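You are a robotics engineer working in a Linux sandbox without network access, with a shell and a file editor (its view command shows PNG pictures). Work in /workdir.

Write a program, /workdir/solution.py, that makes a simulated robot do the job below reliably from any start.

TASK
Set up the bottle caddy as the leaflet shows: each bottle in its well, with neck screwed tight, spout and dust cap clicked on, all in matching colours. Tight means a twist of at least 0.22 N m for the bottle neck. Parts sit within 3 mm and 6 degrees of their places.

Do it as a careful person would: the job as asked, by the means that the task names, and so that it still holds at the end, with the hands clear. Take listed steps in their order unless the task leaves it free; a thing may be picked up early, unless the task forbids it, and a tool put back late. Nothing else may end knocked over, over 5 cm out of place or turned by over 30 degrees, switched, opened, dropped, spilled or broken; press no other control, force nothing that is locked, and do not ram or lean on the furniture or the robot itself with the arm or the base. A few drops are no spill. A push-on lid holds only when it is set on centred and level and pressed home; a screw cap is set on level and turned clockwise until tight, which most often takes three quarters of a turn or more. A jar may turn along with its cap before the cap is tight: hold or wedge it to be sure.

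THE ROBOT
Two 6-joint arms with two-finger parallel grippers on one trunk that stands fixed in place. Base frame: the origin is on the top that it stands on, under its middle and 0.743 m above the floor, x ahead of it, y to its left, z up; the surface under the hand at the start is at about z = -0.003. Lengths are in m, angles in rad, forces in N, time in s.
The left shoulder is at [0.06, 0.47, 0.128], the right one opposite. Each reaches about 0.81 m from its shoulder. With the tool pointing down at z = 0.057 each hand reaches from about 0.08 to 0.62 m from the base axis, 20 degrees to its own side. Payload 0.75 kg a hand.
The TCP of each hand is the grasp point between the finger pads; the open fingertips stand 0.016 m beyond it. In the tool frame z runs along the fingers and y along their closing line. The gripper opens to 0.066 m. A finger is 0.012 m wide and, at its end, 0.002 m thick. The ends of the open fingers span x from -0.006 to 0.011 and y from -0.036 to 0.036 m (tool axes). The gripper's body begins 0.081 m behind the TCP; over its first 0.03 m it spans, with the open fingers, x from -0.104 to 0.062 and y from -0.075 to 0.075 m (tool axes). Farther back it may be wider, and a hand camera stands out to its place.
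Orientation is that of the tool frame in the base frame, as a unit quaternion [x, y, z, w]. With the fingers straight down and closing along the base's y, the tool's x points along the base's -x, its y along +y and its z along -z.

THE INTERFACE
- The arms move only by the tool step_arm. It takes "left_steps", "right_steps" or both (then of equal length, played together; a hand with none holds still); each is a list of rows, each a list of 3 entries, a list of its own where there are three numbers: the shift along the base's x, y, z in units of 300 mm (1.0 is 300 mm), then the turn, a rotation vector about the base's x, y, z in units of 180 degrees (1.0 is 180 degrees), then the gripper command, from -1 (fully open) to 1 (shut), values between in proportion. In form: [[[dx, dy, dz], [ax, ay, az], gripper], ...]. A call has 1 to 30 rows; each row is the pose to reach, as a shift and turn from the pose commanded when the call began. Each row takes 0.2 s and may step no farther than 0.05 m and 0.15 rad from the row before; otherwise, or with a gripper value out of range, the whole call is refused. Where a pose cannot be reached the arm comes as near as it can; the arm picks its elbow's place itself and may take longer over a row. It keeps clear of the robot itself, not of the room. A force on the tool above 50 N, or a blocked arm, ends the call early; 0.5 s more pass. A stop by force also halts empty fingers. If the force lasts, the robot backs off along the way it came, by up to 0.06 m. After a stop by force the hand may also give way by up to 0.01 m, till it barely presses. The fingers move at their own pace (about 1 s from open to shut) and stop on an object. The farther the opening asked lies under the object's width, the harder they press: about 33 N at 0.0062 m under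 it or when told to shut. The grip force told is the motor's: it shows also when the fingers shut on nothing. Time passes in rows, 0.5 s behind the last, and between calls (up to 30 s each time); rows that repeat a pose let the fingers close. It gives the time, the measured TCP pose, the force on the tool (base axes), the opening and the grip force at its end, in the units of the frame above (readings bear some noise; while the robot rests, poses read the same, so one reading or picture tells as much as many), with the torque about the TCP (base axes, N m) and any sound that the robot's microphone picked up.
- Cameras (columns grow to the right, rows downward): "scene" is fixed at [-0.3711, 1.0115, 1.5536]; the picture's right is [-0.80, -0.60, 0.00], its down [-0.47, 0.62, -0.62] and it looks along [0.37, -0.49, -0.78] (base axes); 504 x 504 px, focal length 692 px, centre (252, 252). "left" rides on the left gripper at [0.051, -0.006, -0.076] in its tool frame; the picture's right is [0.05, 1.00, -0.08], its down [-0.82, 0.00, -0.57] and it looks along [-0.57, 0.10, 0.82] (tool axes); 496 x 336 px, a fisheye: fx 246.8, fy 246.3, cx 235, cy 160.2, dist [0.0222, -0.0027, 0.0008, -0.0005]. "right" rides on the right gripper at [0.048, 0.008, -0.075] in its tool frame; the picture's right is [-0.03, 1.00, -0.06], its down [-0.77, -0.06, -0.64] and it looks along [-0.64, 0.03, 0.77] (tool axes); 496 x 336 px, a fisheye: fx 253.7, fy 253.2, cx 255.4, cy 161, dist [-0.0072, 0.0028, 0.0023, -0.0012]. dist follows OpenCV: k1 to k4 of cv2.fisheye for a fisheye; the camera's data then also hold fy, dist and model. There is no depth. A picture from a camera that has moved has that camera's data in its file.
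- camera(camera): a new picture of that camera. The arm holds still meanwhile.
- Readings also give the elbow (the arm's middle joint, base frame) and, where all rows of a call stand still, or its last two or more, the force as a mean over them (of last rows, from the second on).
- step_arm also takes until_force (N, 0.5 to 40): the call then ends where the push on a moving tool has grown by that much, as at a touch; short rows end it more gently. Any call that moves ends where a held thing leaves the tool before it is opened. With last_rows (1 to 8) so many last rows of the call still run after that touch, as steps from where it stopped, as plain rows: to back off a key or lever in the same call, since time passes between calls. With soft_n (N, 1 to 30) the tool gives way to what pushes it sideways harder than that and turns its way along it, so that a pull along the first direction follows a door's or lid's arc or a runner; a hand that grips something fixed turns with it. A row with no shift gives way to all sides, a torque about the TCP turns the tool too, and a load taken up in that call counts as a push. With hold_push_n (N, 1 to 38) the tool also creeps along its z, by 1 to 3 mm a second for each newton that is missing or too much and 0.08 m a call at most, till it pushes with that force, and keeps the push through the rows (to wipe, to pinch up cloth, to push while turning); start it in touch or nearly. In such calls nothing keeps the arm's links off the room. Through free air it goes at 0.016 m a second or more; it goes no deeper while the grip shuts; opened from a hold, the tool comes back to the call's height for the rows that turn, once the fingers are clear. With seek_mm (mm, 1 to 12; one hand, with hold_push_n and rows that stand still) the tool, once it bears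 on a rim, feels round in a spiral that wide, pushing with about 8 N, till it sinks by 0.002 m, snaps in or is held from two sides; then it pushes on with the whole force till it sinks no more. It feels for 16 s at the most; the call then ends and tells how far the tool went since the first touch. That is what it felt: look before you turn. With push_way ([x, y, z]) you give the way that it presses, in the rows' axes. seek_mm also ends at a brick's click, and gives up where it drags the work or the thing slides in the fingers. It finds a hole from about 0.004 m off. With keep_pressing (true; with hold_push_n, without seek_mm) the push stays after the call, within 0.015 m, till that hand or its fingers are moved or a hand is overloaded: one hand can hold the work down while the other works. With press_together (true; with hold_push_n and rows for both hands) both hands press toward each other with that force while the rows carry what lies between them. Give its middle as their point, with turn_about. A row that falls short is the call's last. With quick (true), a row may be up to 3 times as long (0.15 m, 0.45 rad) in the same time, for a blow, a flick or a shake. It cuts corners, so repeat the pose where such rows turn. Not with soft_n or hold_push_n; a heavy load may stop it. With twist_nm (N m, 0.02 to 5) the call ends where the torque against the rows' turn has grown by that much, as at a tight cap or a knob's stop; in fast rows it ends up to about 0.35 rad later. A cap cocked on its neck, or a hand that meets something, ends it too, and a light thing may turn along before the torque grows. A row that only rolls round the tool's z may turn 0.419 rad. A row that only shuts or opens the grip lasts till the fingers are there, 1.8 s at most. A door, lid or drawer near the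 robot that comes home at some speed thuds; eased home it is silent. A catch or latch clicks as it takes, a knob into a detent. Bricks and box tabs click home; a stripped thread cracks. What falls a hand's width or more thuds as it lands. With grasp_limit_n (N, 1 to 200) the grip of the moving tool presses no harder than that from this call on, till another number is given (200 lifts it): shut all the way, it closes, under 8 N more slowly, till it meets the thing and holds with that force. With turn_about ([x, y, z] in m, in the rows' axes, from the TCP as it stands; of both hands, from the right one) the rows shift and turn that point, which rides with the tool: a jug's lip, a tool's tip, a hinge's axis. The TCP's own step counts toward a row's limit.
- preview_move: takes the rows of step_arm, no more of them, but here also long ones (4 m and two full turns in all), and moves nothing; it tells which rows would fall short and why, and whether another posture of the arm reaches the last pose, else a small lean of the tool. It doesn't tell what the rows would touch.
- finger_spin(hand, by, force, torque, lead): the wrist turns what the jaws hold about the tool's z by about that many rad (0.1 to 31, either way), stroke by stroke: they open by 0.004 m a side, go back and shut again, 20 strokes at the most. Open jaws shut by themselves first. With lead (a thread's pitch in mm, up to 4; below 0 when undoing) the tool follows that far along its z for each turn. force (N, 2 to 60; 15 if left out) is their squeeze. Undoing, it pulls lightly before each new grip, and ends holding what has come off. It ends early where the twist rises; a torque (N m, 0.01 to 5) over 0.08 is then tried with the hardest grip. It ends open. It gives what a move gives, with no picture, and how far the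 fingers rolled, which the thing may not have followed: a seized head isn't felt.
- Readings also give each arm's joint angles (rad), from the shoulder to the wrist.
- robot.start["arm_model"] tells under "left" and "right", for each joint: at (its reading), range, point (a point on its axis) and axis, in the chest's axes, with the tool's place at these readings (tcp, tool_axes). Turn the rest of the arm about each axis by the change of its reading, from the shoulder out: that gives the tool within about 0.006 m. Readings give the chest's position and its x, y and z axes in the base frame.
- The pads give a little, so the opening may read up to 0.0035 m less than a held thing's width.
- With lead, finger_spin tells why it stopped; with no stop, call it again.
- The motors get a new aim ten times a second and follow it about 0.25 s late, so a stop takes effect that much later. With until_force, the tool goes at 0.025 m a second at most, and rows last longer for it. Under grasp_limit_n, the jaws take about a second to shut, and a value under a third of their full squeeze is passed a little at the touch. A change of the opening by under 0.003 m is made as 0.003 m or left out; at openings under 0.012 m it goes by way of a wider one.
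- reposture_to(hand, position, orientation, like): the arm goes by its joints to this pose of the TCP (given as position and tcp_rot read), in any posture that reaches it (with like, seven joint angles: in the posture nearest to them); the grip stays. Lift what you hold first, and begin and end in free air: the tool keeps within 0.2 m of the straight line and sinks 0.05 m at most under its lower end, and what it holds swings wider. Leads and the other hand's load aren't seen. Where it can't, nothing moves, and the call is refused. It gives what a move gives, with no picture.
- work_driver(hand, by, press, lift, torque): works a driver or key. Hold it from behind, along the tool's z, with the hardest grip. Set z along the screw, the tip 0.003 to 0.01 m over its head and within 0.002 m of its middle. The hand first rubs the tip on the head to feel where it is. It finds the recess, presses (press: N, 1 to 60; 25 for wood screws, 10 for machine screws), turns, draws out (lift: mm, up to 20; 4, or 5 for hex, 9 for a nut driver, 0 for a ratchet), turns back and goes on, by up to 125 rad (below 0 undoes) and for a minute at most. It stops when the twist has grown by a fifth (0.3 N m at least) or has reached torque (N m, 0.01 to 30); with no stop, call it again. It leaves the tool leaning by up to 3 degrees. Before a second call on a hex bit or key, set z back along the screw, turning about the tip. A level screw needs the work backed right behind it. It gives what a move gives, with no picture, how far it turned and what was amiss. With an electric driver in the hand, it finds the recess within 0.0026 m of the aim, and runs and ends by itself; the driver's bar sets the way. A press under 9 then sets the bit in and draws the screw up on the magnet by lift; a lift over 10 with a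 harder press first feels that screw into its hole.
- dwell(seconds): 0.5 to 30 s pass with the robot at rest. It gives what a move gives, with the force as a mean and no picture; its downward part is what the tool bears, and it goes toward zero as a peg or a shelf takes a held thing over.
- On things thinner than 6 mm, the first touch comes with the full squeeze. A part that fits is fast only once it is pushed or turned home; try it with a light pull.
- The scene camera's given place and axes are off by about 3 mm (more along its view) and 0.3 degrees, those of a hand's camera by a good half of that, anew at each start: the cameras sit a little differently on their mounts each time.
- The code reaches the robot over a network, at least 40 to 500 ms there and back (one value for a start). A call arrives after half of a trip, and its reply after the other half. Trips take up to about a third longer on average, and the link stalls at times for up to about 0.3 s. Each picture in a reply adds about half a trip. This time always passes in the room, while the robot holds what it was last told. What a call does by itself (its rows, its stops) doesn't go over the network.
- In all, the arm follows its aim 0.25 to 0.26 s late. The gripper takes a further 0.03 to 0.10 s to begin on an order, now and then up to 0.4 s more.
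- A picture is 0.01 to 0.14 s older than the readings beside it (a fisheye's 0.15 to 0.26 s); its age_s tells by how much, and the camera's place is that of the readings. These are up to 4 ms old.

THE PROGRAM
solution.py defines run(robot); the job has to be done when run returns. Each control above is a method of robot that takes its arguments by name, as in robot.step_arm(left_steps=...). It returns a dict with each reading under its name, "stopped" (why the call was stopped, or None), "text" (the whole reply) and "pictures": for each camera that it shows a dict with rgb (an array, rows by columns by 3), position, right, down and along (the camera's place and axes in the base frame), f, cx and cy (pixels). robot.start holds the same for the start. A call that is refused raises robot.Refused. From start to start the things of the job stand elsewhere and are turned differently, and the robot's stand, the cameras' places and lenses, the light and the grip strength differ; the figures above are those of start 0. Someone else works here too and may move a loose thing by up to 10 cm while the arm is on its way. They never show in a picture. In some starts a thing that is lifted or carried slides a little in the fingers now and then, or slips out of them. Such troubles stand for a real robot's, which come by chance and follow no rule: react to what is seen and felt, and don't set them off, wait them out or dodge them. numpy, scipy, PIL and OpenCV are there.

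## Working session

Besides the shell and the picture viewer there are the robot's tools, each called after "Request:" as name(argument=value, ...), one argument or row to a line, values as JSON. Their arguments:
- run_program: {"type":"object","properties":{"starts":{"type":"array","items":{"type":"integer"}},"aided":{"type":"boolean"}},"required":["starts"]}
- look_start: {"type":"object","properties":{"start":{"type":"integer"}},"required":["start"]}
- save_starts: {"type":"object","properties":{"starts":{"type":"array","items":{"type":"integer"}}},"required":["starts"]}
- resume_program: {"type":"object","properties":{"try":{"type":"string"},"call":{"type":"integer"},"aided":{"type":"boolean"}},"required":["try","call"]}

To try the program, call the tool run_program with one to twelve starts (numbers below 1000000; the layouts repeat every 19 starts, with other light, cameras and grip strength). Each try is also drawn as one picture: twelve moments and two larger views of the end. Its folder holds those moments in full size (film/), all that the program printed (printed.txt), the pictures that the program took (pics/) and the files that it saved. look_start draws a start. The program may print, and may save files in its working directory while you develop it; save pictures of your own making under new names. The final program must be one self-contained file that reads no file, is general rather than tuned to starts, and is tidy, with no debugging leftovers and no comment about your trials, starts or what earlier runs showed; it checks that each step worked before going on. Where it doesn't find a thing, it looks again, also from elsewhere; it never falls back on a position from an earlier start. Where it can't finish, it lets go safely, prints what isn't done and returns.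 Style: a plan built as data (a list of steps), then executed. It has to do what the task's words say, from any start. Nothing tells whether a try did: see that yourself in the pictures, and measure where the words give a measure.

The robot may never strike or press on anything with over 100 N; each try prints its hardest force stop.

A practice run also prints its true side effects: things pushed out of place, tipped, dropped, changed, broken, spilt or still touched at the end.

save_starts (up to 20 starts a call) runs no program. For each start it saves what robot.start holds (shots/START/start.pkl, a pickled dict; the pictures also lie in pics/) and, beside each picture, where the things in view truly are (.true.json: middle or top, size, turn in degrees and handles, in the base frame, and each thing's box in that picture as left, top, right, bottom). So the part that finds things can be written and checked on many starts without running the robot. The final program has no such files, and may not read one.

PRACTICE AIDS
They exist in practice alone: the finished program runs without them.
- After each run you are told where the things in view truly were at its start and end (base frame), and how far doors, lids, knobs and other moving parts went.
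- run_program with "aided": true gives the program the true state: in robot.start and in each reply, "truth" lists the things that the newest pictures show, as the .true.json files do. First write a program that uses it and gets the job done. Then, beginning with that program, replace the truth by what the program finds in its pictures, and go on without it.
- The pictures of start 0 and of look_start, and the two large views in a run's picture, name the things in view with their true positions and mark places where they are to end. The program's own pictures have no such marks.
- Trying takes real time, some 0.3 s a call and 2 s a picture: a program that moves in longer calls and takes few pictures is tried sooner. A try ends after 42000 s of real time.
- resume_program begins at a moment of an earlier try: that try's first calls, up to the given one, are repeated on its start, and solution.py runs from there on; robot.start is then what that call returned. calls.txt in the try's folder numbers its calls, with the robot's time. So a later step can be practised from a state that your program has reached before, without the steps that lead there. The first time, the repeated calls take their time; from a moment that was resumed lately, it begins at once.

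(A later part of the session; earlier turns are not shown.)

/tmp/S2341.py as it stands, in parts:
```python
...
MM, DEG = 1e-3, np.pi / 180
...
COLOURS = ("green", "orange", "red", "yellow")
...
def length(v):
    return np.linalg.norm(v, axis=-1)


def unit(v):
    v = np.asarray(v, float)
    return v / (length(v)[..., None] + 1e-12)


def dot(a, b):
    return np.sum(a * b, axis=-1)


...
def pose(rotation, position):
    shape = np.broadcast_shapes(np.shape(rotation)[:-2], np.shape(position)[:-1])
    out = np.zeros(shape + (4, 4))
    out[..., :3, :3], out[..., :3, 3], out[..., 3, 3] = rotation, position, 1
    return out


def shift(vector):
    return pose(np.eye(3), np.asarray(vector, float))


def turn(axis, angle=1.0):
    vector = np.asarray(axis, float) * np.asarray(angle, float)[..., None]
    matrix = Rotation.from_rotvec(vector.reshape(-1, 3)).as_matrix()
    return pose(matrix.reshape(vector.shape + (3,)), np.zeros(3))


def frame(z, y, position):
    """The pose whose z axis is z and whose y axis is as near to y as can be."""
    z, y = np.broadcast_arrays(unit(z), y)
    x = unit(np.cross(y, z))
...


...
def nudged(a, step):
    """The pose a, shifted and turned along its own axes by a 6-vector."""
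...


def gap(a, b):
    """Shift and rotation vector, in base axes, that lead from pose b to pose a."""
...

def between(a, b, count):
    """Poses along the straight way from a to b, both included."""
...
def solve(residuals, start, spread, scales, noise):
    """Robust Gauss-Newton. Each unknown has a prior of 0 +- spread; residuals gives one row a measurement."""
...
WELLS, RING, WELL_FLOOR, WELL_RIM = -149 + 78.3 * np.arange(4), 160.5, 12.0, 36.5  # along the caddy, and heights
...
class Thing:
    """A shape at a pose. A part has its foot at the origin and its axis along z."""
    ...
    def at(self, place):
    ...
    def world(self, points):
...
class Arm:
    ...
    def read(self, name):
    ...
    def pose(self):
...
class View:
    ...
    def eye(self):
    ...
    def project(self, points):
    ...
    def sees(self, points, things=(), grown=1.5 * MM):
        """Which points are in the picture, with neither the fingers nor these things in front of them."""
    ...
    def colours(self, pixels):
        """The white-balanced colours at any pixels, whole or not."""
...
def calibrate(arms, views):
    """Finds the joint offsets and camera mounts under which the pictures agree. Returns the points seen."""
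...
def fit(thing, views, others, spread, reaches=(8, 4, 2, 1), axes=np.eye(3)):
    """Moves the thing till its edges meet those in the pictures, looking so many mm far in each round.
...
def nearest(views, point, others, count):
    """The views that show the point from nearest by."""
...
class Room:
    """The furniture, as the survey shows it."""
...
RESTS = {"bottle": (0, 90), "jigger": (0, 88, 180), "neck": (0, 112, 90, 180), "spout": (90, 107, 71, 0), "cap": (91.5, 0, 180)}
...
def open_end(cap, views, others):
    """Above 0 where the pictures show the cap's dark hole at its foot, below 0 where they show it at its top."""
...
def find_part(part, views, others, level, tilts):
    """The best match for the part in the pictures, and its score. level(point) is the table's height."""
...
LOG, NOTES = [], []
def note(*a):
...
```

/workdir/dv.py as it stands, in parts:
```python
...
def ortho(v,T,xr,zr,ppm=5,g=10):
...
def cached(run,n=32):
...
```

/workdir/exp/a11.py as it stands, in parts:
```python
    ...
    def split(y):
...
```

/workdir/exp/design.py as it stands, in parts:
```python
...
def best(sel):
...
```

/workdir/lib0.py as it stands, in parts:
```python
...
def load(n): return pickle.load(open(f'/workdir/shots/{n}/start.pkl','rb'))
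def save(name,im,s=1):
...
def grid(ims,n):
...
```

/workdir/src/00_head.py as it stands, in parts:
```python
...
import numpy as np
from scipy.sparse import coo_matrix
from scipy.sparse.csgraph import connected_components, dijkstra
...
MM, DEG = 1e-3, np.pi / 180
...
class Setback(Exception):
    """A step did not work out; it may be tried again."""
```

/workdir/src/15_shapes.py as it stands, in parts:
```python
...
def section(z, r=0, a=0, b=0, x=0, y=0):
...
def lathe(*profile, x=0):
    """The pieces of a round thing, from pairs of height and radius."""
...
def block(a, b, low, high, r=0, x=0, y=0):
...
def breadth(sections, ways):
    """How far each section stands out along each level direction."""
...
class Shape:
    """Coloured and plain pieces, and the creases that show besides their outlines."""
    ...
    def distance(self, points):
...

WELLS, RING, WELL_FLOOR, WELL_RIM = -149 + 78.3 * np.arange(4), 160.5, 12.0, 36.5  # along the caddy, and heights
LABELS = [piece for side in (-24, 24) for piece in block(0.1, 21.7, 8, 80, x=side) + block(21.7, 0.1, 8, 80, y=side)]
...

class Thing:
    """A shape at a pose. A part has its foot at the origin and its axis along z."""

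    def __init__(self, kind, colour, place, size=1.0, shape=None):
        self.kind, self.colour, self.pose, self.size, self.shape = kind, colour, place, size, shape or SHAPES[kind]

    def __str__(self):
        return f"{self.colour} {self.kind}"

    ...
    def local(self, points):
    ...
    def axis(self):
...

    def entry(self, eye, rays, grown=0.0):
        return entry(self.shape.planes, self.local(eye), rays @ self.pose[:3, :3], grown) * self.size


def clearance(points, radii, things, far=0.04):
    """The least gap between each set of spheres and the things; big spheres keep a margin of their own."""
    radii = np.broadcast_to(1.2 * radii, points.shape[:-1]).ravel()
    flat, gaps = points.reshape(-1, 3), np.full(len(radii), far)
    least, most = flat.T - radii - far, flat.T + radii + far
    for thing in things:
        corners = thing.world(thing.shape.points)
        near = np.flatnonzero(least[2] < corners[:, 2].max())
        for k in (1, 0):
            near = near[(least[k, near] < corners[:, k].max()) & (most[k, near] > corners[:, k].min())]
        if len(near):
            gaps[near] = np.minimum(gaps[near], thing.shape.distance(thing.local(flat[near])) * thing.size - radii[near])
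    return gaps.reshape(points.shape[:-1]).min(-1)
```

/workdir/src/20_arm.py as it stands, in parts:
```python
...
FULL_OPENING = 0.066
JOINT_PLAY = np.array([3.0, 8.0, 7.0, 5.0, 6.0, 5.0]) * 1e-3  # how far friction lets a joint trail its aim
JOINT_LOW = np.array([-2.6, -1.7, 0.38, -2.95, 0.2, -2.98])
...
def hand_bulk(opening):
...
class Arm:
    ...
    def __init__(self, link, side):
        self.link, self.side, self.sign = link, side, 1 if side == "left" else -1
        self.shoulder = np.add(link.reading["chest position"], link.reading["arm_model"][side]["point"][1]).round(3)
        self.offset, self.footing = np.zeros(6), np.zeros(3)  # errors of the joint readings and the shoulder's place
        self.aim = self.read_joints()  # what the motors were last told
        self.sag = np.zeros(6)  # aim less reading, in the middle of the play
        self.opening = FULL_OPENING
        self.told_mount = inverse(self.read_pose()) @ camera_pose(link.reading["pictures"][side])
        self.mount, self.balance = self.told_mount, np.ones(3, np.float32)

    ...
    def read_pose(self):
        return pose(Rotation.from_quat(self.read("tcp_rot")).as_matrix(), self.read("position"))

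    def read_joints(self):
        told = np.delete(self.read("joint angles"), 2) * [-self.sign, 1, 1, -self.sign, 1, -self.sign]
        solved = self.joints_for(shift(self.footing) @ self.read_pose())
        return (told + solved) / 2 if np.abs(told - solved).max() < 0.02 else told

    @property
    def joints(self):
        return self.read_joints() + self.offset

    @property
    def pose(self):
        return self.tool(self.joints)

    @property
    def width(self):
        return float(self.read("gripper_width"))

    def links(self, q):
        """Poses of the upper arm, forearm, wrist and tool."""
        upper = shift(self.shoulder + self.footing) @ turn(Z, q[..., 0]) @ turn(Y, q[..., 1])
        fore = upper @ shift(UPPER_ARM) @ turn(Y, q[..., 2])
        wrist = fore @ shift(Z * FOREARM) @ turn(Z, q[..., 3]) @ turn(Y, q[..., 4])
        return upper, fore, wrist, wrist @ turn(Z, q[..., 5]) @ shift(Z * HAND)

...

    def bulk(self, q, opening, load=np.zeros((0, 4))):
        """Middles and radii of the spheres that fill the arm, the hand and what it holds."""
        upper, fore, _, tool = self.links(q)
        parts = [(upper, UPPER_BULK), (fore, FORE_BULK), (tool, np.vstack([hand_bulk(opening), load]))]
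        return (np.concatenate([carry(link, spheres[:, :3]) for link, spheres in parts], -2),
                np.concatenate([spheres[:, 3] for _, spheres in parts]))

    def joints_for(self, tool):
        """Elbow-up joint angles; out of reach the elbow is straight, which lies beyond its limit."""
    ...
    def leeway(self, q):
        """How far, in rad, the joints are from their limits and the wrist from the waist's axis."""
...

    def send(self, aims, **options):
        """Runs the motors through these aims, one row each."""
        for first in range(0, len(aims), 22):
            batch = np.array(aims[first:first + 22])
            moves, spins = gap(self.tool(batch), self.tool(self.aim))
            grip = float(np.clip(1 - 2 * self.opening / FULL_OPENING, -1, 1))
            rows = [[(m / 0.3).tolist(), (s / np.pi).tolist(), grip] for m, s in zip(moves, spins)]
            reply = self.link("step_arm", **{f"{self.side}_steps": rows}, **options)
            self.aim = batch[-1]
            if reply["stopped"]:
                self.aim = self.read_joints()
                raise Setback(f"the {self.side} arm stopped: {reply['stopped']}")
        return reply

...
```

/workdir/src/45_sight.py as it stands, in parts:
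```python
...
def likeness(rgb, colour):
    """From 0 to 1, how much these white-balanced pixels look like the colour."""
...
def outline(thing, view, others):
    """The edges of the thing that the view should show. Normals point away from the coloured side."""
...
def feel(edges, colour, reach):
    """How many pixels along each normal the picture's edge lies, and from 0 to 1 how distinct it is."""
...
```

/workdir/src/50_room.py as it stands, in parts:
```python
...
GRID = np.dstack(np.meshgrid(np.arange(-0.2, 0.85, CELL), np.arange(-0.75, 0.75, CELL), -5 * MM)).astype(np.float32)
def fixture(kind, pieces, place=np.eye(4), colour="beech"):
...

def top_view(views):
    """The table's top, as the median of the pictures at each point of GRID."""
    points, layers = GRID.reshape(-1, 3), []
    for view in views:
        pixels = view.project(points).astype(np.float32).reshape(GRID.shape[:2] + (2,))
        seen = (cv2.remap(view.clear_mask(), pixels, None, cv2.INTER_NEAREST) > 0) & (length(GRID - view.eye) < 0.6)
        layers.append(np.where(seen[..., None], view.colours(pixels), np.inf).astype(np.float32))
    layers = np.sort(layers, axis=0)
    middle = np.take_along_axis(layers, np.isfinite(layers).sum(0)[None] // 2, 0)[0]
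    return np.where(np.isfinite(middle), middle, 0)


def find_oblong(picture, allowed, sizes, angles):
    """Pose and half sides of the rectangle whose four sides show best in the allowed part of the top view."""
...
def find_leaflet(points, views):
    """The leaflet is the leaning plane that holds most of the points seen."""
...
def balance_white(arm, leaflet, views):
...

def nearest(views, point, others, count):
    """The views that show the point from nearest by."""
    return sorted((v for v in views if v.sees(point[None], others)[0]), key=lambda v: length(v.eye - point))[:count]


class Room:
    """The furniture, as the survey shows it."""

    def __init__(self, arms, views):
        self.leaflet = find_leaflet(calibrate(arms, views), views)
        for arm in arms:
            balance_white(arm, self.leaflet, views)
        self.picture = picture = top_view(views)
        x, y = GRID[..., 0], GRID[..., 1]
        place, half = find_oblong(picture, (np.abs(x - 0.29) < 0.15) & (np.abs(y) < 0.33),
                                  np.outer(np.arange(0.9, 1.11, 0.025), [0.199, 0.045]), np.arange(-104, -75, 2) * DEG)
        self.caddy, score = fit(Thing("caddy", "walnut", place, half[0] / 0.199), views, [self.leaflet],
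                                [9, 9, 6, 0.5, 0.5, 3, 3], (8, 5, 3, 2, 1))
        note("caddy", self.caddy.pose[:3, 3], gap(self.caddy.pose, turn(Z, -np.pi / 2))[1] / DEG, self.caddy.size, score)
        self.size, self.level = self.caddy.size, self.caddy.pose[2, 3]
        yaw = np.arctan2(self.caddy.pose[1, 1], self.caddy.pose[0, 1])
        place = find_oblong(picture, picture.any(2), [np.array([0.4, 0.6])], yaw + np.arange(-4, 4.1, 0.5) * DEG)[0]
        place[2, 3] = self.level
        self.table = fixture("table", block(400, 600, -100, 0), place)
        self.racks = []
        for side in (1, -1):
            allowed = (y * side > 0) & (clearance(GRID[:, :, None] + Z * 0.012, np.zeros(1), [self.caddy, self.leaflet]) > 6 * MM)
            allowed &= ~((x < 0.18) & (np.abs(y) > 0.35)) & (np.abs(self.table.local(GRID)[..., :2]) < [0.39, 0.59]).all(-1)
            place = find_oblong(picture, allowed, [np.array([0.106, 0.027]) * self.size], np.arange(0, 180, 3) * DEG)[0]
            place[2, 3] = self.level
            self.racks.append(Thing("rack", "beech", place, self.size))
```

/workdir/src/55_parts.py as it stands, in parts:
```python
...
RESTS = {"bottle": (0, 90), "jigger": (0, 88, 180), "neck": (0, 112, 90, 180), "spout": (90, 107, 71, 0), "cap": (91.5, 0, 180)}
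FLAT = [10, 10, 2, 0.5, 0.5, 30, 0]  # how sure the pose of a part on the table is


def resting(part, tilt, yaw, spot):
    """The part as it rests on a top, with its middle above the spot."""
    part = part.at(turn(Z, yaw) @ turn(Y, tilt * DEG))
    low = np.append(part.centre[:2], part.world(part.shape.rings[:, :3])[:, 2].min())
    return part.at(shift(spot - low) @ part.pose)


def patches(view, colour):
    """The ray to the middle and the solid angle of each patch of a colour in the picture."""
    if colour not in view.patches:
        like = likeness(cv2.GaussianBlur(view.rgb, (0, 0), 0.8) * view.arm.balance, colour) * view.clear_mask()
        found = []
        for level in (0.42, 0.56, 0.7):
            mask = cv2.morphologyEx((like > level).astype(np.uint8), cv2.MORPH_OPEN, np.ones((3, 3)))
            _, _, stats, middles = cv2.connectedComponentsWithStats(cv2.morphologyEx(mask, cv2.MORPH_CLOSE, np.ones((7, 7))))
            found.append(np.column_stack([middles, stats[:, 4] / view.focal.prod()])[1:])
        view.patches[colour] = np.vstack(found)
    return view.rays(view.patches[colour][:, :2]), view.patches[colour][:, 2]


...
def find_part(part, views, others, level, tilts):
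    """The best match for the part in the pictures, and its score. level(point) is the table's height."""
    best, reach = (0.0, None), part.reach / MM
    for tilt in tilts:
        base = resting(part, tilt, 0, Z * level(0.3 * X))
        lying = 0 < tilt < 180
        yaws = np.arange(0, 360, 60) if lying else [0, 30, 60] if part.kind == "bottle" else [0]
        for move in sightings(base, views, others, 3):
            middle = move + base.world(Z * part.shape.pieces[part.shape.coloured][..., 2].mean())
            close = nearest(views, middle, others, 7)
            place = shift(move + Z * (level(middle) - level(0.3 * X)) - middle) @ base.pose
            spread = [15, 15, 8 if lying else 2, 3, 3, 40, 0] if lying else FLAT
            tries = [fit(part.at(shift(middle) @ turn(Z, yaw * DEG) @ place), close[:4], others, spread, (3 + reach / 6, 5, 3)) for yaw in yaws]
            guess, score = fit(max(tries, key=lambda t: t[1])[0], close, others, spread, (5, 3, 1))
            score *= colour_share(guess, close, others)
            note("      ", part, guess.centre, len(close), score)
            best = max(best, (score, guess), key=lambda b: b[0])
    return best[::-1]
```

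```bash
cd /workdir && cat > exp/shp.py <<'E'
from dv import *
def refine(items,kind):
    "items: (thing, views, others). per-group radial / axial corrections in nominal mm, poses marginalised"
    keys={}; rows=[]
    for i,(p,W,O) in enumerate(items):
        q,s=fit(p,W,O,[9,9,9,4,4,9,0],(5,3,1,1))
        if s<.4: continue
        A=[];B=[];G=[];y=[];w=[]
        for v in W:
            e=outline(q,v,O)
            if len(e.points)<5: continue
            o,st=feel(e,q.colour,2.5); P=e.points/MM
            if kind=='caddy':
                cx=np.r_[WELLS,RING]; c=cx[abs(P[:,:1]-cx).argmin(1)]; pl=(P[:,2]<WELL_FLOOR+.1); c=c*~pl; L=P-np.outer(c,X); isx=np.where(pl,abs(P[:,0])>196,abs(L[:,0])>abs(L[:,1])); rad=np.where(isx[:,None],X,Y)*np.sign(L); ring=(c==RING); rad[ring]=unit(L*[1,1,0])[ring]
                g=[('plate'+'yx'[int(a)] if b else 'ring' if r else 'well',round(z/6)*6) for a,b,r,z in zip(isx,pl,ring,P[:,2])]
            else:
                box=(kind=='bottle')&(P[:,2]<92); rad=np.where(box[:,None],np.where((abs(P[:,:1])>abs(P[:,1:2]))!=e.coloured[:,None],X,Y)*np.sign(P),unit(P*[1,1,0])); zs=q.shape.pieces[...,2].ravel()/MM
                g=[('ring',round(z,1),round(r) if not (b and c) else 0) if abs(zs-z).min()<.01 else ('side',int(z//(q.shape.height/MM/4)),round(r/4)*4 if not b else round(r)) for z,r,b,c in zip(P[:,2],dot(P,rad),box,e.coloured)]
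            d=lambda t,dp:dot(v.project(t.world(e.points+dp))-e.pixels,e.normals)
            A.append(np.c_[d(q,rad*1e-4),d(q,Z*1e-4)]*10); B.append(np.stack([d(q.at(nudged(q.pose,x*1e-4)),0)*10 for x in np.eye(6)],1)); G+=[keys.setdefault(k,len(keys)) for k in g]; y.append(o); w.append(st/(1+(o/1.5)**2))
        rows.append([np.concatenate(x) for x in (A,B,y,w)]+[np.array(G)])
    N=np.eye(2*len(keys))*3; b=np.zeros(len(N)); cnt=np.zeros(len(keys))
    for A,B,y,w,G in rows:
        M=np.zeros((len(y),len(N))); M[np.arange(len(y)),2*G]=A[:,0]; M[np.arange(len(y)),2*G+1]=A[:,1]; M=np.c_[M,y]*w[:,None]; B=B*w[:,None]; M-=B@np.linalg.solve(B.T@B+1e-6*np.eye(6),B.T@M); N+=M[:,:-1].T@M[:,:-1]; b+=M[:,:-1].T@M[:,-1]; cnt+=np.bincount(G,w,len(keys))
    x=np.linalg.solve(N,b).reshape(-1,2); print(kind,len(rows),'; '.join(f"{' '.join(map(str,k))}: {x[i,0]:.2f}"+(f" z{x[i,1]:.2f}" if k[0]!='side' else '') for k,i in sorted(keys.items()) if cnt[i]>cnt.max()/40))
if __name__=='__main__':
    I={}
    for n in range(10):
        arms,V,R=pickle.load(open(f'/tmp/r{n}.pkl','rb')); F=[Thing(p.kind,p.colour,p.pose,p.size) for p in pickle.load(open(f'/tmp/p{n}.pkl','rb'))+[R.caddy]]
        for p in F:
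            for a in arms:
                O=[o for o in F if o is not p]+[R.leaflet]; W=[v for v in nearest([v for v in V if v.arm is a],p.centre,O,8) if length(v.eye-p.centre)<.42]
                if len(W)>3: I.setdefault(p.kind,[]).append((p,W,O))
    for k in I: refine(I[k],k)
    link,arms,V,P=cached('006_start3',60); S.calibrate=lambda *a:P; R=Room(arms,V[:20]); F=[]; S.ECHO=False
    for kind in ('bottle','jigger','neck','spout','cap'):
        for c in (COLOURS if kind!='jigger' else ['copper']):
            p=find_part(Thing(kind,c,np.eye(4),R.size),V[:20],[R.leaflet,R.caddy]+F,lambda p:R.level,RESTS[kind][:1])[0]
            if p and kind=='cap' and open_end(p,V[:63],F)<0: p.pose=p.pose@shift(Z*p.height)@turn(Y,np.pi)
            if p: F.append(p)
    F.append(R.caddy); I={}
    for p in F:
        for a in arms:
            O=[o for o in F if o is not p]+[R.leaflet]; W=[v for v in nearest([v for v in V[:63]+V[68:70] if v.arm is a],p.centre,O,8) if length(v.eye-p.centre)<.27]
            if len(W)>1: I.setdefault(p.kind,[]).append((p,W,O))
    for k in I: refine(I[k],k)
E
./py exp/shp.py
```

```text
bottle 38 ring 0.0 24: -0.28 z-0.98; ring 8.0 0: -0.00 z0.76; ring 8.0 24: 0.11 z-0.08; ring 80.0 0: 0.00 z-0.67; ring 80.0 24: 0.58 z0.51; ring 86.0 24: 0.39 z-0.00; ring 107.0 18: -0.36 z-1.26; ring 107.0 19: -0.27 z-1.38; side 0 22: -0.57; side 0 24: -0.40; side 1 22: -0.64; side 1 24: -0.18; side 2 22: -0.64; side 2 24: 0.19; side 3 24: 0.24
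jigger 8 ring 0.0 18: 0.01 z-0.59; ring 86.0 20: -0.11 z0.39; ring 86.0 21: -0.47 z0.22; side 0 12: -0.55; side 0 16: -0.32; side 2 12: -0.19; side 2 16: 0.10; side 3 16: -0.19; side 3 20: -0.55
spout 23 ring 0.0 8: -0.62 z0.14; ring 11.6 12: -0.26 z0.10; ring 23.6 4: -0.27 z0.14; ring 23.6 12: -0.48 z-0.35; ring 54.0 3: -0.46 z0.15; side 0 8: -0.00; side 0 12: -0.21; side 1 4: -0.03; side 1 12: -0.05; side 2 4: 0.05; side 3 4: -0.12
neck 18 ring 0.0 24: -0.34 z0.29; ring 16.5 24: -0.09 z0.12; ring 46.5 8: 0.02 z0.18; ring 46.5 11: -0.46 z-0.64; side 0 24: -0.09; side 1 24: -0.06
cap 18 ring 0.0 8: -1.07 z0.15; ring 32.5 8: 0.14 z0.21; ring 34.0 6: 0.11 z-0.08; side 0 8: -0.52; side 1 8: -0.20; side 2 8: 0.09; side 3 8: 0.20
caddy 11 platex 12: 0.05 z-0.15; platey 0: 0.03 z-2.09; platey 12: 0.22 z-0.34; ring 24: -0.03 z1.27; well 36: -0.45 z1.27
[0] caddy [ 0.2661 -0.04   -0.0089] [ 0.2036 -0.9    -4.6607] 1.031 0.4584
bottle 3 ring 0.0 24: -0.34 z-0.15; ring 8.0 0: 0.00 z1.61; ring 8.0 24: -0.19 z-0.02; ring 80.0 0: 0.00 z-0.16; ring 80.0 24: -0.31 z0.12; ring 86.0 24: -0.03 z0.25; ring 107.0 18: -0.06 z-0.37; ring 107.0 19: -0.21 z-0.52; side 0 22: -0.60; side 0 24: -0.36; side 1 22: -0.55; side 1 24: -0.24; side 2 22: -0.44; side 2 24: -0.17; side 3 20: 0.04; side 3 21: 0.07; side 3 23: -0.06; side 3 24: -0.24
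jigger 1 ring 0.0 18: -0.16 z0.51; ring 86.0 20: -0.04 z-0.48; ring 86.0 21: -0.20 z-0.34; side 0 12: 0.07; side 0 16: 0.16; side 1 8: -0.22; side 1 12: 0.03; side 2 12: -0.01; side 2 16: -0.13; side 3 16: -0.08; side 3 20: 0.07
neck 3 ring 0.0 24: -0.03 z0.28; ring 16.5 24: 0.13 z-0.15; ring 46.5 8: 0.14 z0.26; ring 46.5 11: 0.27 z-0.23; side 0 24: 0.21; side 1 20: -0.08; side 1 24: 0.14; side 2 12: -0.10; side 2 16: -0.08; side 3 12: 0.07
spout 1 ring 0.0 8: -0.58 z0.19; ring 11.6 12: -0.37 z0.23; ring 23.6 4: -0.05 z0.05; ring 23.6 12: -0.36 z-0.18; ring 54.0 3: -0.35 z-0.24; side 0 8: -0.12; side 0 12: -0.06; side 1 4: -0.05; side 1 12: -0.07; side 2 4: -0.05; side 3 4: -0.19
cap 2 ring 0.0 8: -0.67 z0.33; ring 32.5 8: 0.15 z-0.01; ring 34.0 6: 0.10 z-0.23; side 0 8: -0.35; side 1 8: -0.23; side 2 8: -0.06; side 3 8: 0.13
caddy 1 platey 0: -0.43 z0.40; platey 12: -0.32 z-0.10; ring 24: -0.09 z-0.22; well 36: -0.13 z0.21
```

```bash
cd /workdir && python3 - <<'E'
s=open('src/15_shapes.py').read()
a=s.index("WELLS, RING,"); b=s.index("class Thing")
s=s[:a]+'''WELLS, RING, WELL_FLOOR, WELL_RIM = -149 + 78.3 * np.arange(4), 160.5, 13.5, 39.0  # along the caddy, and heights
LABELS = [piece for side in (-23.85, 23.85)
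          for piece in block(0.1, 21.15, 9, 79.7, x=side) + block(21.15, 0.1, 9, 79.7, y=side)]
SHAPES = {
    "bottle": Shape(LABELS, block(23.85, 23.85, 0, 86.8) + [[section(86.8, 0, 23.85, 23.85), section(93, 0, 19.5, 19.5)]]
                    + lathe((93, 18.9), (106.4, 18.9)), [section(106.4, 17.65)], 4),
    "neck": Shape(lathe((0, 23.9), (16.4, 24), (16.4, 23.2), (35, 11.5), (46.3, 11.2)), [], [section(46.3, 8.3)]),
    "spout": Shape(lathe((0, 7), (1.2, 7.95), (11.6, 7.95), (11.6, 11.8), (23.3, 11.8)), lathe((23.3, 4.1), (54, 2.45)), step=2),
    "cap": Shape(lathe((0, 7.95), (32.4, 7.9), (33.8, 6.6)), step=2),
    "jigger": Shape(lathe((0, 17.9), (34, 7.4), (86, 20.8)), [], [section(86, 20.4)]),
    "caddy": Shape(block(199, 45, 0, WELL_FLOOR, 9) + [block(34.5, 34.5, WELL_FLOOR, WELL_RIM, x=x)[0] for x in WELLS]
                   + lathe((WELL_FLOOR, 25), (24.5, 25), x=RING), [],
                   [section(WELL_RIM, 0, 34.5, 34.5, x) for x in WELLS] + [section(24.5, 25, x=RING)], 6),
    "rack": Shape(block(106, 26, 0, 13.5, 6), step=6),
}


'''+s[b:]
open('src/15_shapes.py','w').write(s)
E
cat > /tmp/t.py <<'E'
from dv import *
arms,V,R=pickle.load(open('/tmp/r0.pkl','rb')); out=[]
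def side(p,xr,zr,ppm,k=0,n=2):
    p=np.array(p); W=[v for v in V if v.sees(np.array([p,p+Z*zr[1]*.6*MM])).all() and length(v.eye-p)<.62]; W.sort(key=lambda v:unit(v.eye-p)[2])
    for v in W[k:k+n]:
        d=unit((p-v.eye)*[1,1,0]); out.append(ortho(v,frame(Z,d,p),xr,zr,ppm,20))
side([0,0,-.003],(-100,100),(-30,200),2); side([.06,.47,-.003],(-130,130),(-30,200),2,0,2)
for r in R.racks:
    T=r.pose; p=T[:3,3]; W=sorted([v for v in V if v.sees(p[None])[0] and length(v.eye-p)<.5],key=lambda v:-abs(unit(v.eye-p)@T[:3,1])); r=fit(r,W,[],[9,9,3,.1,.1,5,0])[0]
    out.append(np.vstack([ortho(W[0],r.pose,(-120,120),(-10,50),2.2,10),ortho(W[1],r.pose,(-120,120),(-10,50),2.2,10),ortho(W[-1],r.pose@shift(Z*.0135)@turn(X,-np.pi/2),(-120,120),(-40,40),2.2,10)]))
save('g',grid(out,3))
E
./py /tmp/t.py
```

```text
(no output)
```

View /workdir/v/g.png

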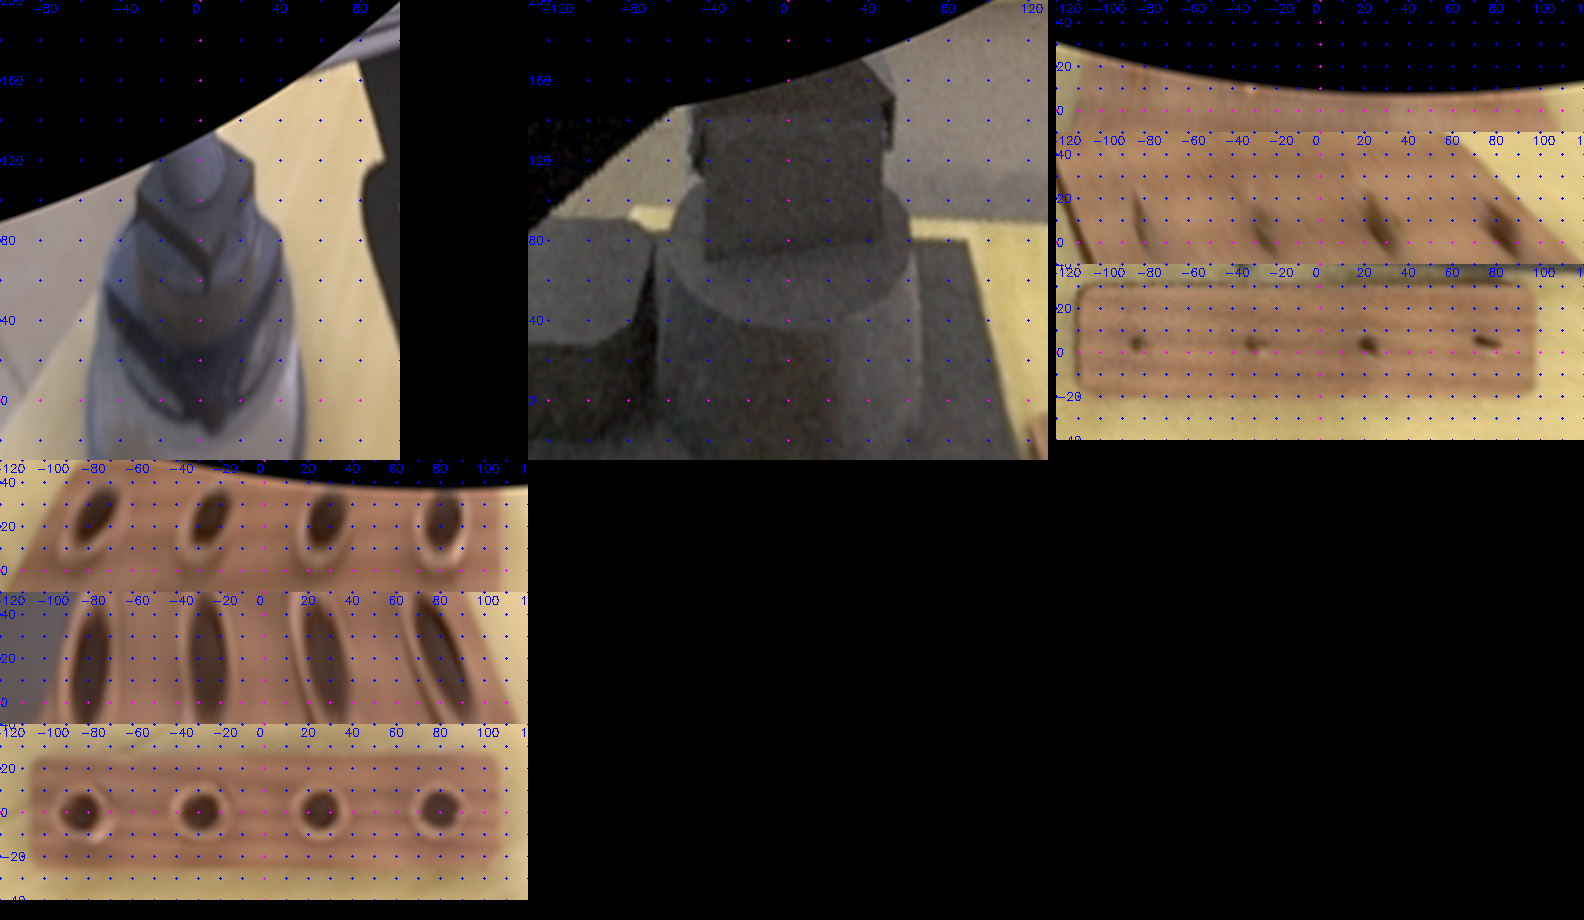

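```bash
cd /workdir && python3 - <<'E'
s=open('src/15_shapes.py').read()
s=s.replace('''    "rack": Shape(block(106, 26, 0, 13.5, 6), step=6),
''','''    **{kind: Shape(block(105.5, 25, 0, 13.5, 6) + [lathe((13.5, r), (top, r), x=x)[0] for x in (-81, -27, 27, 81)], step=6)
       for kind, r, top in (("peg rack", 2.6, 28), ("socket rack", 12.5, 21))},
''')
a=s.index("def clearance")
s=s[:a]+'''def clearances(points, radii, things, far=0.04):
    """The least gap between each set of spheres and each thing; big spheres keep a margin of their own."""
    count, radii = points.shape[-2], np.broadcast_to(1.15 * radii, points.shape[:-1]).ravel()
    flat, gaps = points.reshape(-1, 3), np.full((len(things), len(radii) // count), far)
    least, most = np.ascontiguousarray([flat.T - radii - far, flat.T + radii + far])
    for thing, own in zip(things, gaps):
        corners = thing.world(thing.shape.points)
        near = np.flatnonzero(least[2] < corners[:, 2].max())
        for k in (1, 0):
            near = near[(least[k, near] < corners[:, k].max()) & (most[k, near] > corners[:, k].min())]
        if len(near):
            np.minimum.at(own, near // count, thing.shape.distance(thing.local(flat[near])) * thing.size - radii[near])
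    return gaps.T.reshape(points.shape[:-2] + (len(things),))


def clearance(points, radii, things, far=0.04):
    return clearances(points, radii, things, far).min(-1)
'''
s=s.replace('''    def entry(self, eye''','''    @property
    def bottom(self):
        return self.world(self.shape.rings[:, :3])[:, 2].min()

    def spheres(self):
        """Spheres (x, y, z, radius) that roughly fill a part."""
        radius = min(self.shape.radius, self.shape.height / 2)
        heights = np.linspace(0.7 * radius, self.shape.height - radius, 4)
        return np.column_stack([self.world(np.outer(heights, Z)), np.full(4, radius * self.size)])

    def entry(self, eye''')
open('src/15_shapes.py','w').write(s)

s=open('src/20_arm.py').read()
s=s.replace("np.array([3.0, 8.0, 7.0, 5.0, 6.0, 5.0]) * 1e-3  # how far friction lets a joint trail its aim","np.array([2.8, 10.0, 7.0, 3.5, 4.0, 4.0]) * 1e-3  # how far friction lets a joint trail its aim\nJOINT_DROOP = np.array([0.0, 2.5, 2.7, 16.0, 7.0, 0.0]) * 1e-3  # rad for each N m of the arm's own weight")
s=s.replace('''        self.aim = self.read_joints()  # what the motors were last told
        self.sag = np.zeros(6)  # aim less reading, in the middle of the play
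        self.opening = FULL_OPENING
''','''        self.aim = self.aim_for(self.joints)  # what the motors were last told, as far as is known
        self.opening = FULL_OPENING
        self.load, self.hold = None, None  # the part in the hand, and its pose in the tool frame
''')
s=s.replace("def bulk(self, q, opening, load=np.zeros((0, 4))):","def bulk(self, q, opening, *loads):").replace("[hand_bulk(opening), load]","[hand_bulk(opening), *loads]")
a=s.index("    def send(")
s=s[:a]+'''    def aim_for(self, q):
        """The aim that holds the arm's weight at these joint angles."""
        upper, fore, _, tool = self.links(q[..., None, :] + np.eye(7, 6) * 1e-6)
        energy = 7.8 * upper[..., 2, :] @ [0.02, 0, 0.2, 1] + 7.4 * fore[..., 2, :] @ [0, 0, 0.17, 1]
        energy += 7.8 * tool[..., 2, :] @ [0, 0, -0.13, 1]
        return q - self.offset + JOINT_DROOP * (energy[..., :6] - energy[..., 6:]) / 1e-6

    def send(self, aims, **options):
        """Runs the motors through these aims, one row each."""
        for first in range(0, len(aims), 25):
            batch = np.array(aims[first:first + 25])
            moves, spins = gap(self.tool(batch), self.tool(self.aim))
            grip = float(np.clip(1 - 2 * self.opening / FULL_OPENING, -1, 1))
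            rows = [[(m / 0.3).tolist(), (s / np.pi).tolist(), grip] for m, s in zip(moves, spins)]
            reply = self.link("step_arm", **{f"{self.side}_steps": rows}, **options)
            self.aim = batch[-1]
            if reply["stopped"]:
                self.aim = self.read_joints()
                raise Setback(f"the {self.side} arm stopped: {reply['stopped']}")
        return reply

    def glide(self, path, pace=1.0, free=True):
        """Follows a path of joint angles, easing in and out, with each aim ahead by the joint's play."""
        path = np.vstack([self.joints, path])
        path = np.vstack([np.linspace(a, b, 2 + int(np.abs(b - a).max() / 0.05))[:-1]
                          for a, b in zip(path, path[1:])] + [path[-1]])
        tools = self.tool(path)
        moves, spins = gap(tools[1:], tools[:-1])
        rows = np.max([length(moves) / 0.036, length(spins) / 0.115, np.abs(np.diff(path, axis=0)).max(1) / 0.18], 0)
        way = np.append(0, np.cumsum(rows + 1e-9))
        for count in itertools.count(2):
            k = np.arange(count)
            speed = np.minimum(pace, np.minimum(0.35 * (k + 1), 0.04 * 2.2 ** np.minimum(k[::-1], 9)))
            if speed.sum() >= way[-1]:
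                break
        marks = np.append(0, np.cumsum(speed)) / speed.sum() * way[-1]
        stops = np.stack([np.interp(marks, way, column) for column in path.T], 1)
        aims = self.aim_for(stops)
        lead = np.clip(self.aim - aims[0], -JOINT_PLAY, JOINT_PLAY)
        excess = self.aim - aims[0] - lead
        for k in range(1, len(stops)):
            lead = np.clip(lead + 6 * (stops[k] - stops[k - 1]), -JOINT_PLAY, JOINT_PLAY)
            aims[k] += lead + excess * max(0, 1 - k / min(count, 4))
        self.send([*aims[1:], aims[-1]])
        if free:
            move, spin = gap(self.pose, tools[-1])
            told = self.tool(self.aim)
            self.aim = self.joints_for(pose(turn(0.8 * spin)[:3, :3] @ told[:3, :3], told[:3, 3] + 0.8 * move))
        note("        glide", count, (gap(self.pose, tools[-1])[0] / MM).round(1), ((self.joints - path[-1]) * 1e3).round(1))

    def line(self, goal, pace=0.5, free=True):
        """Takes the tool straight to a pose; free tells that it will touch nothing."""
        path = self.joints_for(between(self.pose, goal, 9))
        if self.leeway(path[1:]).min() < min(-0.1, self.leeway(path[0])) or np.abs(np.diff(path, axis=0)).max() > 0.5:
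            raise Setback(f"the {self.side} arm cannot go straight to a pose")
        self.glide(path[1:], pace, free)

    def settle(self, goal, within=0.8 * MM):
        """Works off what friction and sag have left between the tool and a nearby pose."""
        for _ in range(6):
            move, spin = gap(goal, self.pose)
            if length(move) < within and length(spin) < 15 * within:
                break
            self.line(goal, 0.2)

    def grip(self, opening, **options):
        self.opening = opening
        self.send([self.aim] * 2, **options)
'''
open('src/20_arm.py','w').write(s)

s=open('src/50_room.py').read()
a=s.index("def nearest(");b=s.index("class Room")
near=s[a:b]
s=s[:a]+'''class Room:
    """The furniture and the parts, as the pictures show them."""

    def __init__(self, arms, views):
        self.leaflet = find_leaflet(calibrate(arms, views), views)
        for arm in arms:
            balance_white(arm, self.leaflet, views)
        picture = top_view(views)
        self.find_caddy(picture, views)
        self.find_furniture(picture, arms)
        self.parts, self.racks, self.slope = {}, [], np.array([0, 0, self.caddy.pose[2, 3]])
        for kind, colour in PARTS:
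            part, score = find_part(Thing(kind, colour, np.eye(4), self.caddy.size), views, self.others(), self.level, RESTS[kind][:1])
            note("found", kind, colour, score, part and part.centre, part and part.axis)
            if score > FOUND:
                self.parts[kind, colour] = part
        self.find_level()
        self.racks = [self.find_rack(kind, side, picture, views) for kind, side in (("peg rack", 1), ("socket rack", -1))]
        self.wells = self.read_labels(views)
        note(setattr(self, "picture", picture), self.slope, self.wells)

    def find_caddy(self, picture, views):
        middle = (np.abs(GRID[..., :2] - [0.29, 0]) < [0.16, 0.34]).all(-1)
        plate = breadth(SHAPES["caddy"].pieces[0, 0], np.array([X, Y]))
        place, half = find_oblong(picture, middle, np.outer(np.arange(0.9, 1.11, 0.025), plate), np.arange(-104, -75, 2) * DEG)
        self.caddy, score = fit(Thing("caddy", "walnut", place, half[0] / plate[0]), views, [self.leaflet],
                                [9, 9, 6, 0.1, 0.1, 3, 3], (8, 5, 3, 2, 1))
        note("caddy", self.caddy.pose[:3, 3], gap(self.caddy.pose, turn(Z, -np.pi / 2))[1] / DEG, self.caddy.size, score)
        if score < FOUND:
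            raise Setback("the caddy is not in the pictures")

    def find_furniture(self, picture, arms):
        yaw = np.arctan2(self.caddy.pose[1, 1], self.caddy.pose[0, 1])
        place = find_oblong(picture, picture.any(2), [np.array([0.4, 0.6])], yaw + np.arange(-4, 4.1, 0.5) * DEG)[0]
        place[2, 3] = self.caddy.pose[2, 3]
        self.table = fixture("table", block(400, 600, -100, 0), place)
        stand = block(75, self.leaflet.shape.radius / MM - 5, 0, 3, x=75)
        self.fixtures = [self.leaflet, fixture("stand", stand, frame(Z, self.leaflet.pose[:3, 1], self.leaflet.pose[:3, 3])),
                         fixture("wall", block(900, 100, 0, 900, y=-695), place), POLE,
                         fixture("counter", block(900, 100, 0, 200, y=760) + block(100, 900, 0, 250, x=530), place)]
        for arm in arms:
            base = block(160, 110, 0, 6, x=-48) + lathe((0, 100), (12, 95), (12, 69), (85, 69), (165, 58))
            self.fixtures.append(fixture("base", base + block(60, 55, 0, 80, x=-110), shift(arm.shoulder * [1, 1, 0])))

    def find_level(self):
        """The table's top is where the caddy and the standing parts have their feet."""
        feet = np.array([t.pose[:3, 3] for t in [self.caddy, *self.parts.values()] if t.axis[2] > 0.9])
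        self.slope = solve(lambda x: feet[:, :2] @ x[:2, None] + x[2] - feet[:, 2:], self.slope, [0.01] * 3, [9 * MM, 2 * MM], MM)
        self.table.pose = frame(np.append(-self.slope[:2], 1), self.table.pose[:3, 1], self.on_table(self.table.centre))

    def find_rack(self, kind, side, picture, views):
        allowed = clearance(GRID[:, :, None] + Z * 9 * MM, np.zeros(1), self.others()) > 7 * MM
        allowed &= (GRID[..., 1] * side > 0) & (np.abs(self.table.local(GRID)[..., :2]) < [0.39, 0.59]).all(-1)
        plate = breadth(SHAPES[kind].pieces[0, 0], np.array([X, Y])) * self.caddy.size
        tries = []
        for angles in np.arange(0, 180, 3).reshape(6, -1) * DEG:
            rack = Thing(kind, "beech", find_oblong(picture, allowed, [plate], angles)[0], self.caddy.size)
            rack.pose[:3, 3] = self.on_table(rack.centre)
            tries.append(fit(rack, nearest(views, rack.centre, [], 10), self.others(), FLAT, (9, 6, 3, 1)))
        note(kind, [round(float(t[1]), 2) for t in tries])
        return max(tries, key=lambda t: t[1])[0]

    def read_labels(self, views):
        """Where along the caddy each colour's well is, by the labels on their fronts."""
        front = np.array([[x, -34.6, z] for x in np.arange(-24, 25, 3) for z in (21, 25, 29, 33)])
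        match = np.zeros((4, 4))
        for view, k in itertools.product(views, range(4)):
            spots = self.caddy.world((front + X * WELLS[k]) * MM)
            seen = view.sees(spots, self.others(self.caddy)) & (unit(spots - view.eye) @ self.caddy.pose[:3, 1] > 0.2)
            match[k] += [likeness(view.colours(view.project(spots)), colour) @ seen for colour in COLOURS]
        note(match.round())
        return {COLOURS[c]: WELLS[k] for k, c in zip(*linear_sum_assignment(-match))}

    def level(self, points):
        return points[..., :2] @ self.slope[:2] + self.slope[2]

    def on_table(self, points):
        return points * [1, 1, 0] + self.level(points)[..., None] * Z

    def others(self, *left_out):
        """All that stands on the table or round it, but for these things."""
        return [t for t in [self.caddy, *self.fixtures, *self.racks, *self.parts.values()] if t not in left_out]
'''
s=s.replace('''def top_view(''','''POLE = fixture("pole", lathe((-10, 57), (50, 57), (100, 32), (110, 20), (900, 20)))


def top_view(''')
import os; os.remove('src/50_room.py'); open('src/57_room.py','w').write(s)
s=open('src/55_parts.py').read()
s=s.replace("def resting(",near+"def resting(").replace("FLAT = [",'''PARTS = [(kind, colour) for kind in RESTS for colour in (["copper"] if kind == "jigger" else COLOURS)]
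FOUND = 0.3  # the least score of a thing that is there
FLAT = [''').replace("part.world(part.shape.rings[:, :3])[:, 2].min()","part.bottom")
s=s.replace('''    return best[::-1]''','''    if best[1] and part.kind == "cap" and open_end(best[1], views, others) < 0:
        return flipped(best[1]), best[0]
    return best[::-1]''').replace("def patches(",'''def flipped(part):
    return part.at(part.pose @ shift(Z * part.height) @ turn(Y, np.pi))


def patches(''')
open('src/55_parts.py','w').write(s)
s=open('src/00_head.py').read()
s=s.replace("from scipy.sparse import","from scipy.optimize import linear_sum_assignment\nfrom scipy.sparse import")
open('src/00_head.py','w').write(s)
E
cat > exp/det.py <<'E'
from dv import *
S.ECHO=False
for n in map(int,sys.argv[1:]):
    link,arms,V,P=cached(f'007_start{n}'); S.ECHO=False; S.calibrate=lambda *a:P; t=time.time(); S.NOTES.clear(); R=Room(arms,V); pickle.dump((arms,V,R),open(f'/tmp/r{n}.pkl','wb'))
    print(n,round(time.time()-t),' '.join(x.split()[4][1:4] for x in S.NOTES if 'found' in x),*[x.split('rack')[1] for x in S.NOTES if 'rack' in x],''.join(c[0] for c in R.wells))
E
rm /tmp/c_*; ./py exp/det.py 0 1 2 3 4 > /tmp/o1 & ./py exp/det.py 5 6 7 8 9 >/tmp/o2; wait; cat /tmp/o1 /tmp/o2
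```

```text
0 21 .78 .84 .59 .75 .76 .83 .79 .83 .77 .81 .86 .76 .68 .91 .86 .42 .65  [0.01, 0.01, 0.84, 0.83, 0.04, 0.02]  [0.08, 0.75, 0.75, 0.09, 0.05, 0.07] gory
1 21 .72 .66 .72 .78 .74 .84 .78 .92 .85 .88 .56 .88 .74 .91 .86 .96 .68  [0.15, 0.1, 0.16, 0.66, 0.33, 0.15]  [0.06, 0.12, 0.23, 0.76, 0.24, 0.1] gory
2 19 .81 .70 .76 .64 .68 .78 .65 .79 .73 .78 .66 .75 .62 .75 .85 .85 .39  [0.08, 0.08, 0.35, 0.4, 0.12, 0.12]  [0.08, 0.13, 0.17, 0.16, 0.13, 0.1] gory
3 20 .75 .85 .72 .63 .79 .91 .82 .85 .79 .90 .86 .45 .74 .83 .89 .93 .87  [0.36, 0.71, 0.1, 0.07, 0.06, 0.05]  [0.05, 0.22, 0.83, 0.25, 0.13, 0.01] gory
4 20 .83 .68 .87 .75 .61 .85 .83 .89 .80 .89 .79 .87 .70 .92 .88 .90 .79  [0.12, 0.21, 0.58, 0.32, 0.11, 0.09]  [0.11, 0.17, 0.29, 0.26, 0.11, 0.14] gory
5 24 .84 .79 .77 .72 .86 .89 .84 .66 .86 .87 .63 .83 .80 .93 .93 .92 .85  [0.07, 0.15, 0.13, 0.74, 0.63, 0.08]  [0.06, 0.12, 0.25, 0.74, 0.15, 0.12] gory
6 21 .71 .63 .77 .64 .78 .79 .86 .84 .82 .73 .81 .86 .49 .89 .74 .47 .84  [0.09, 0.1, 0.63, 0.69, 0.11, 0.04]  [0.23, 0.16, 0.83, 0.83, 0.15, 0.2] gory
7 20 .74 .77 .70 .73 .83 .92 .82 .88 .82 .76 .82 .86 .74 .39 .84 .97 .77  [0.1, 0.06, 0.89, 0.89, 0.06, 0.08]  [0.19, 0.12, 0.59, 0.6, 0.07, 0.04] gory
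8 22 .62 .61 .68 .63 .89 .85 .86 .94 .83 .86 .83 .87 .77 .89 .90 .89 .85  [0.07, 0.12, 0.24, 0.11, 0.07, 0.07]  [0.1, 0.11, 0.24, 0.2, 0.1, 0.09] gory
9 20 .69 .45 .78 .64 .63 .65 .82 .76 .55 .86 .52 .82 .41 .79 .48 .87 .60  [0.06, 0.07, 0.04, 0.74, 0.2, 0.03]  [0.05, 0.31, 0.17, 0.17, 0.09, 0.05] gory
```

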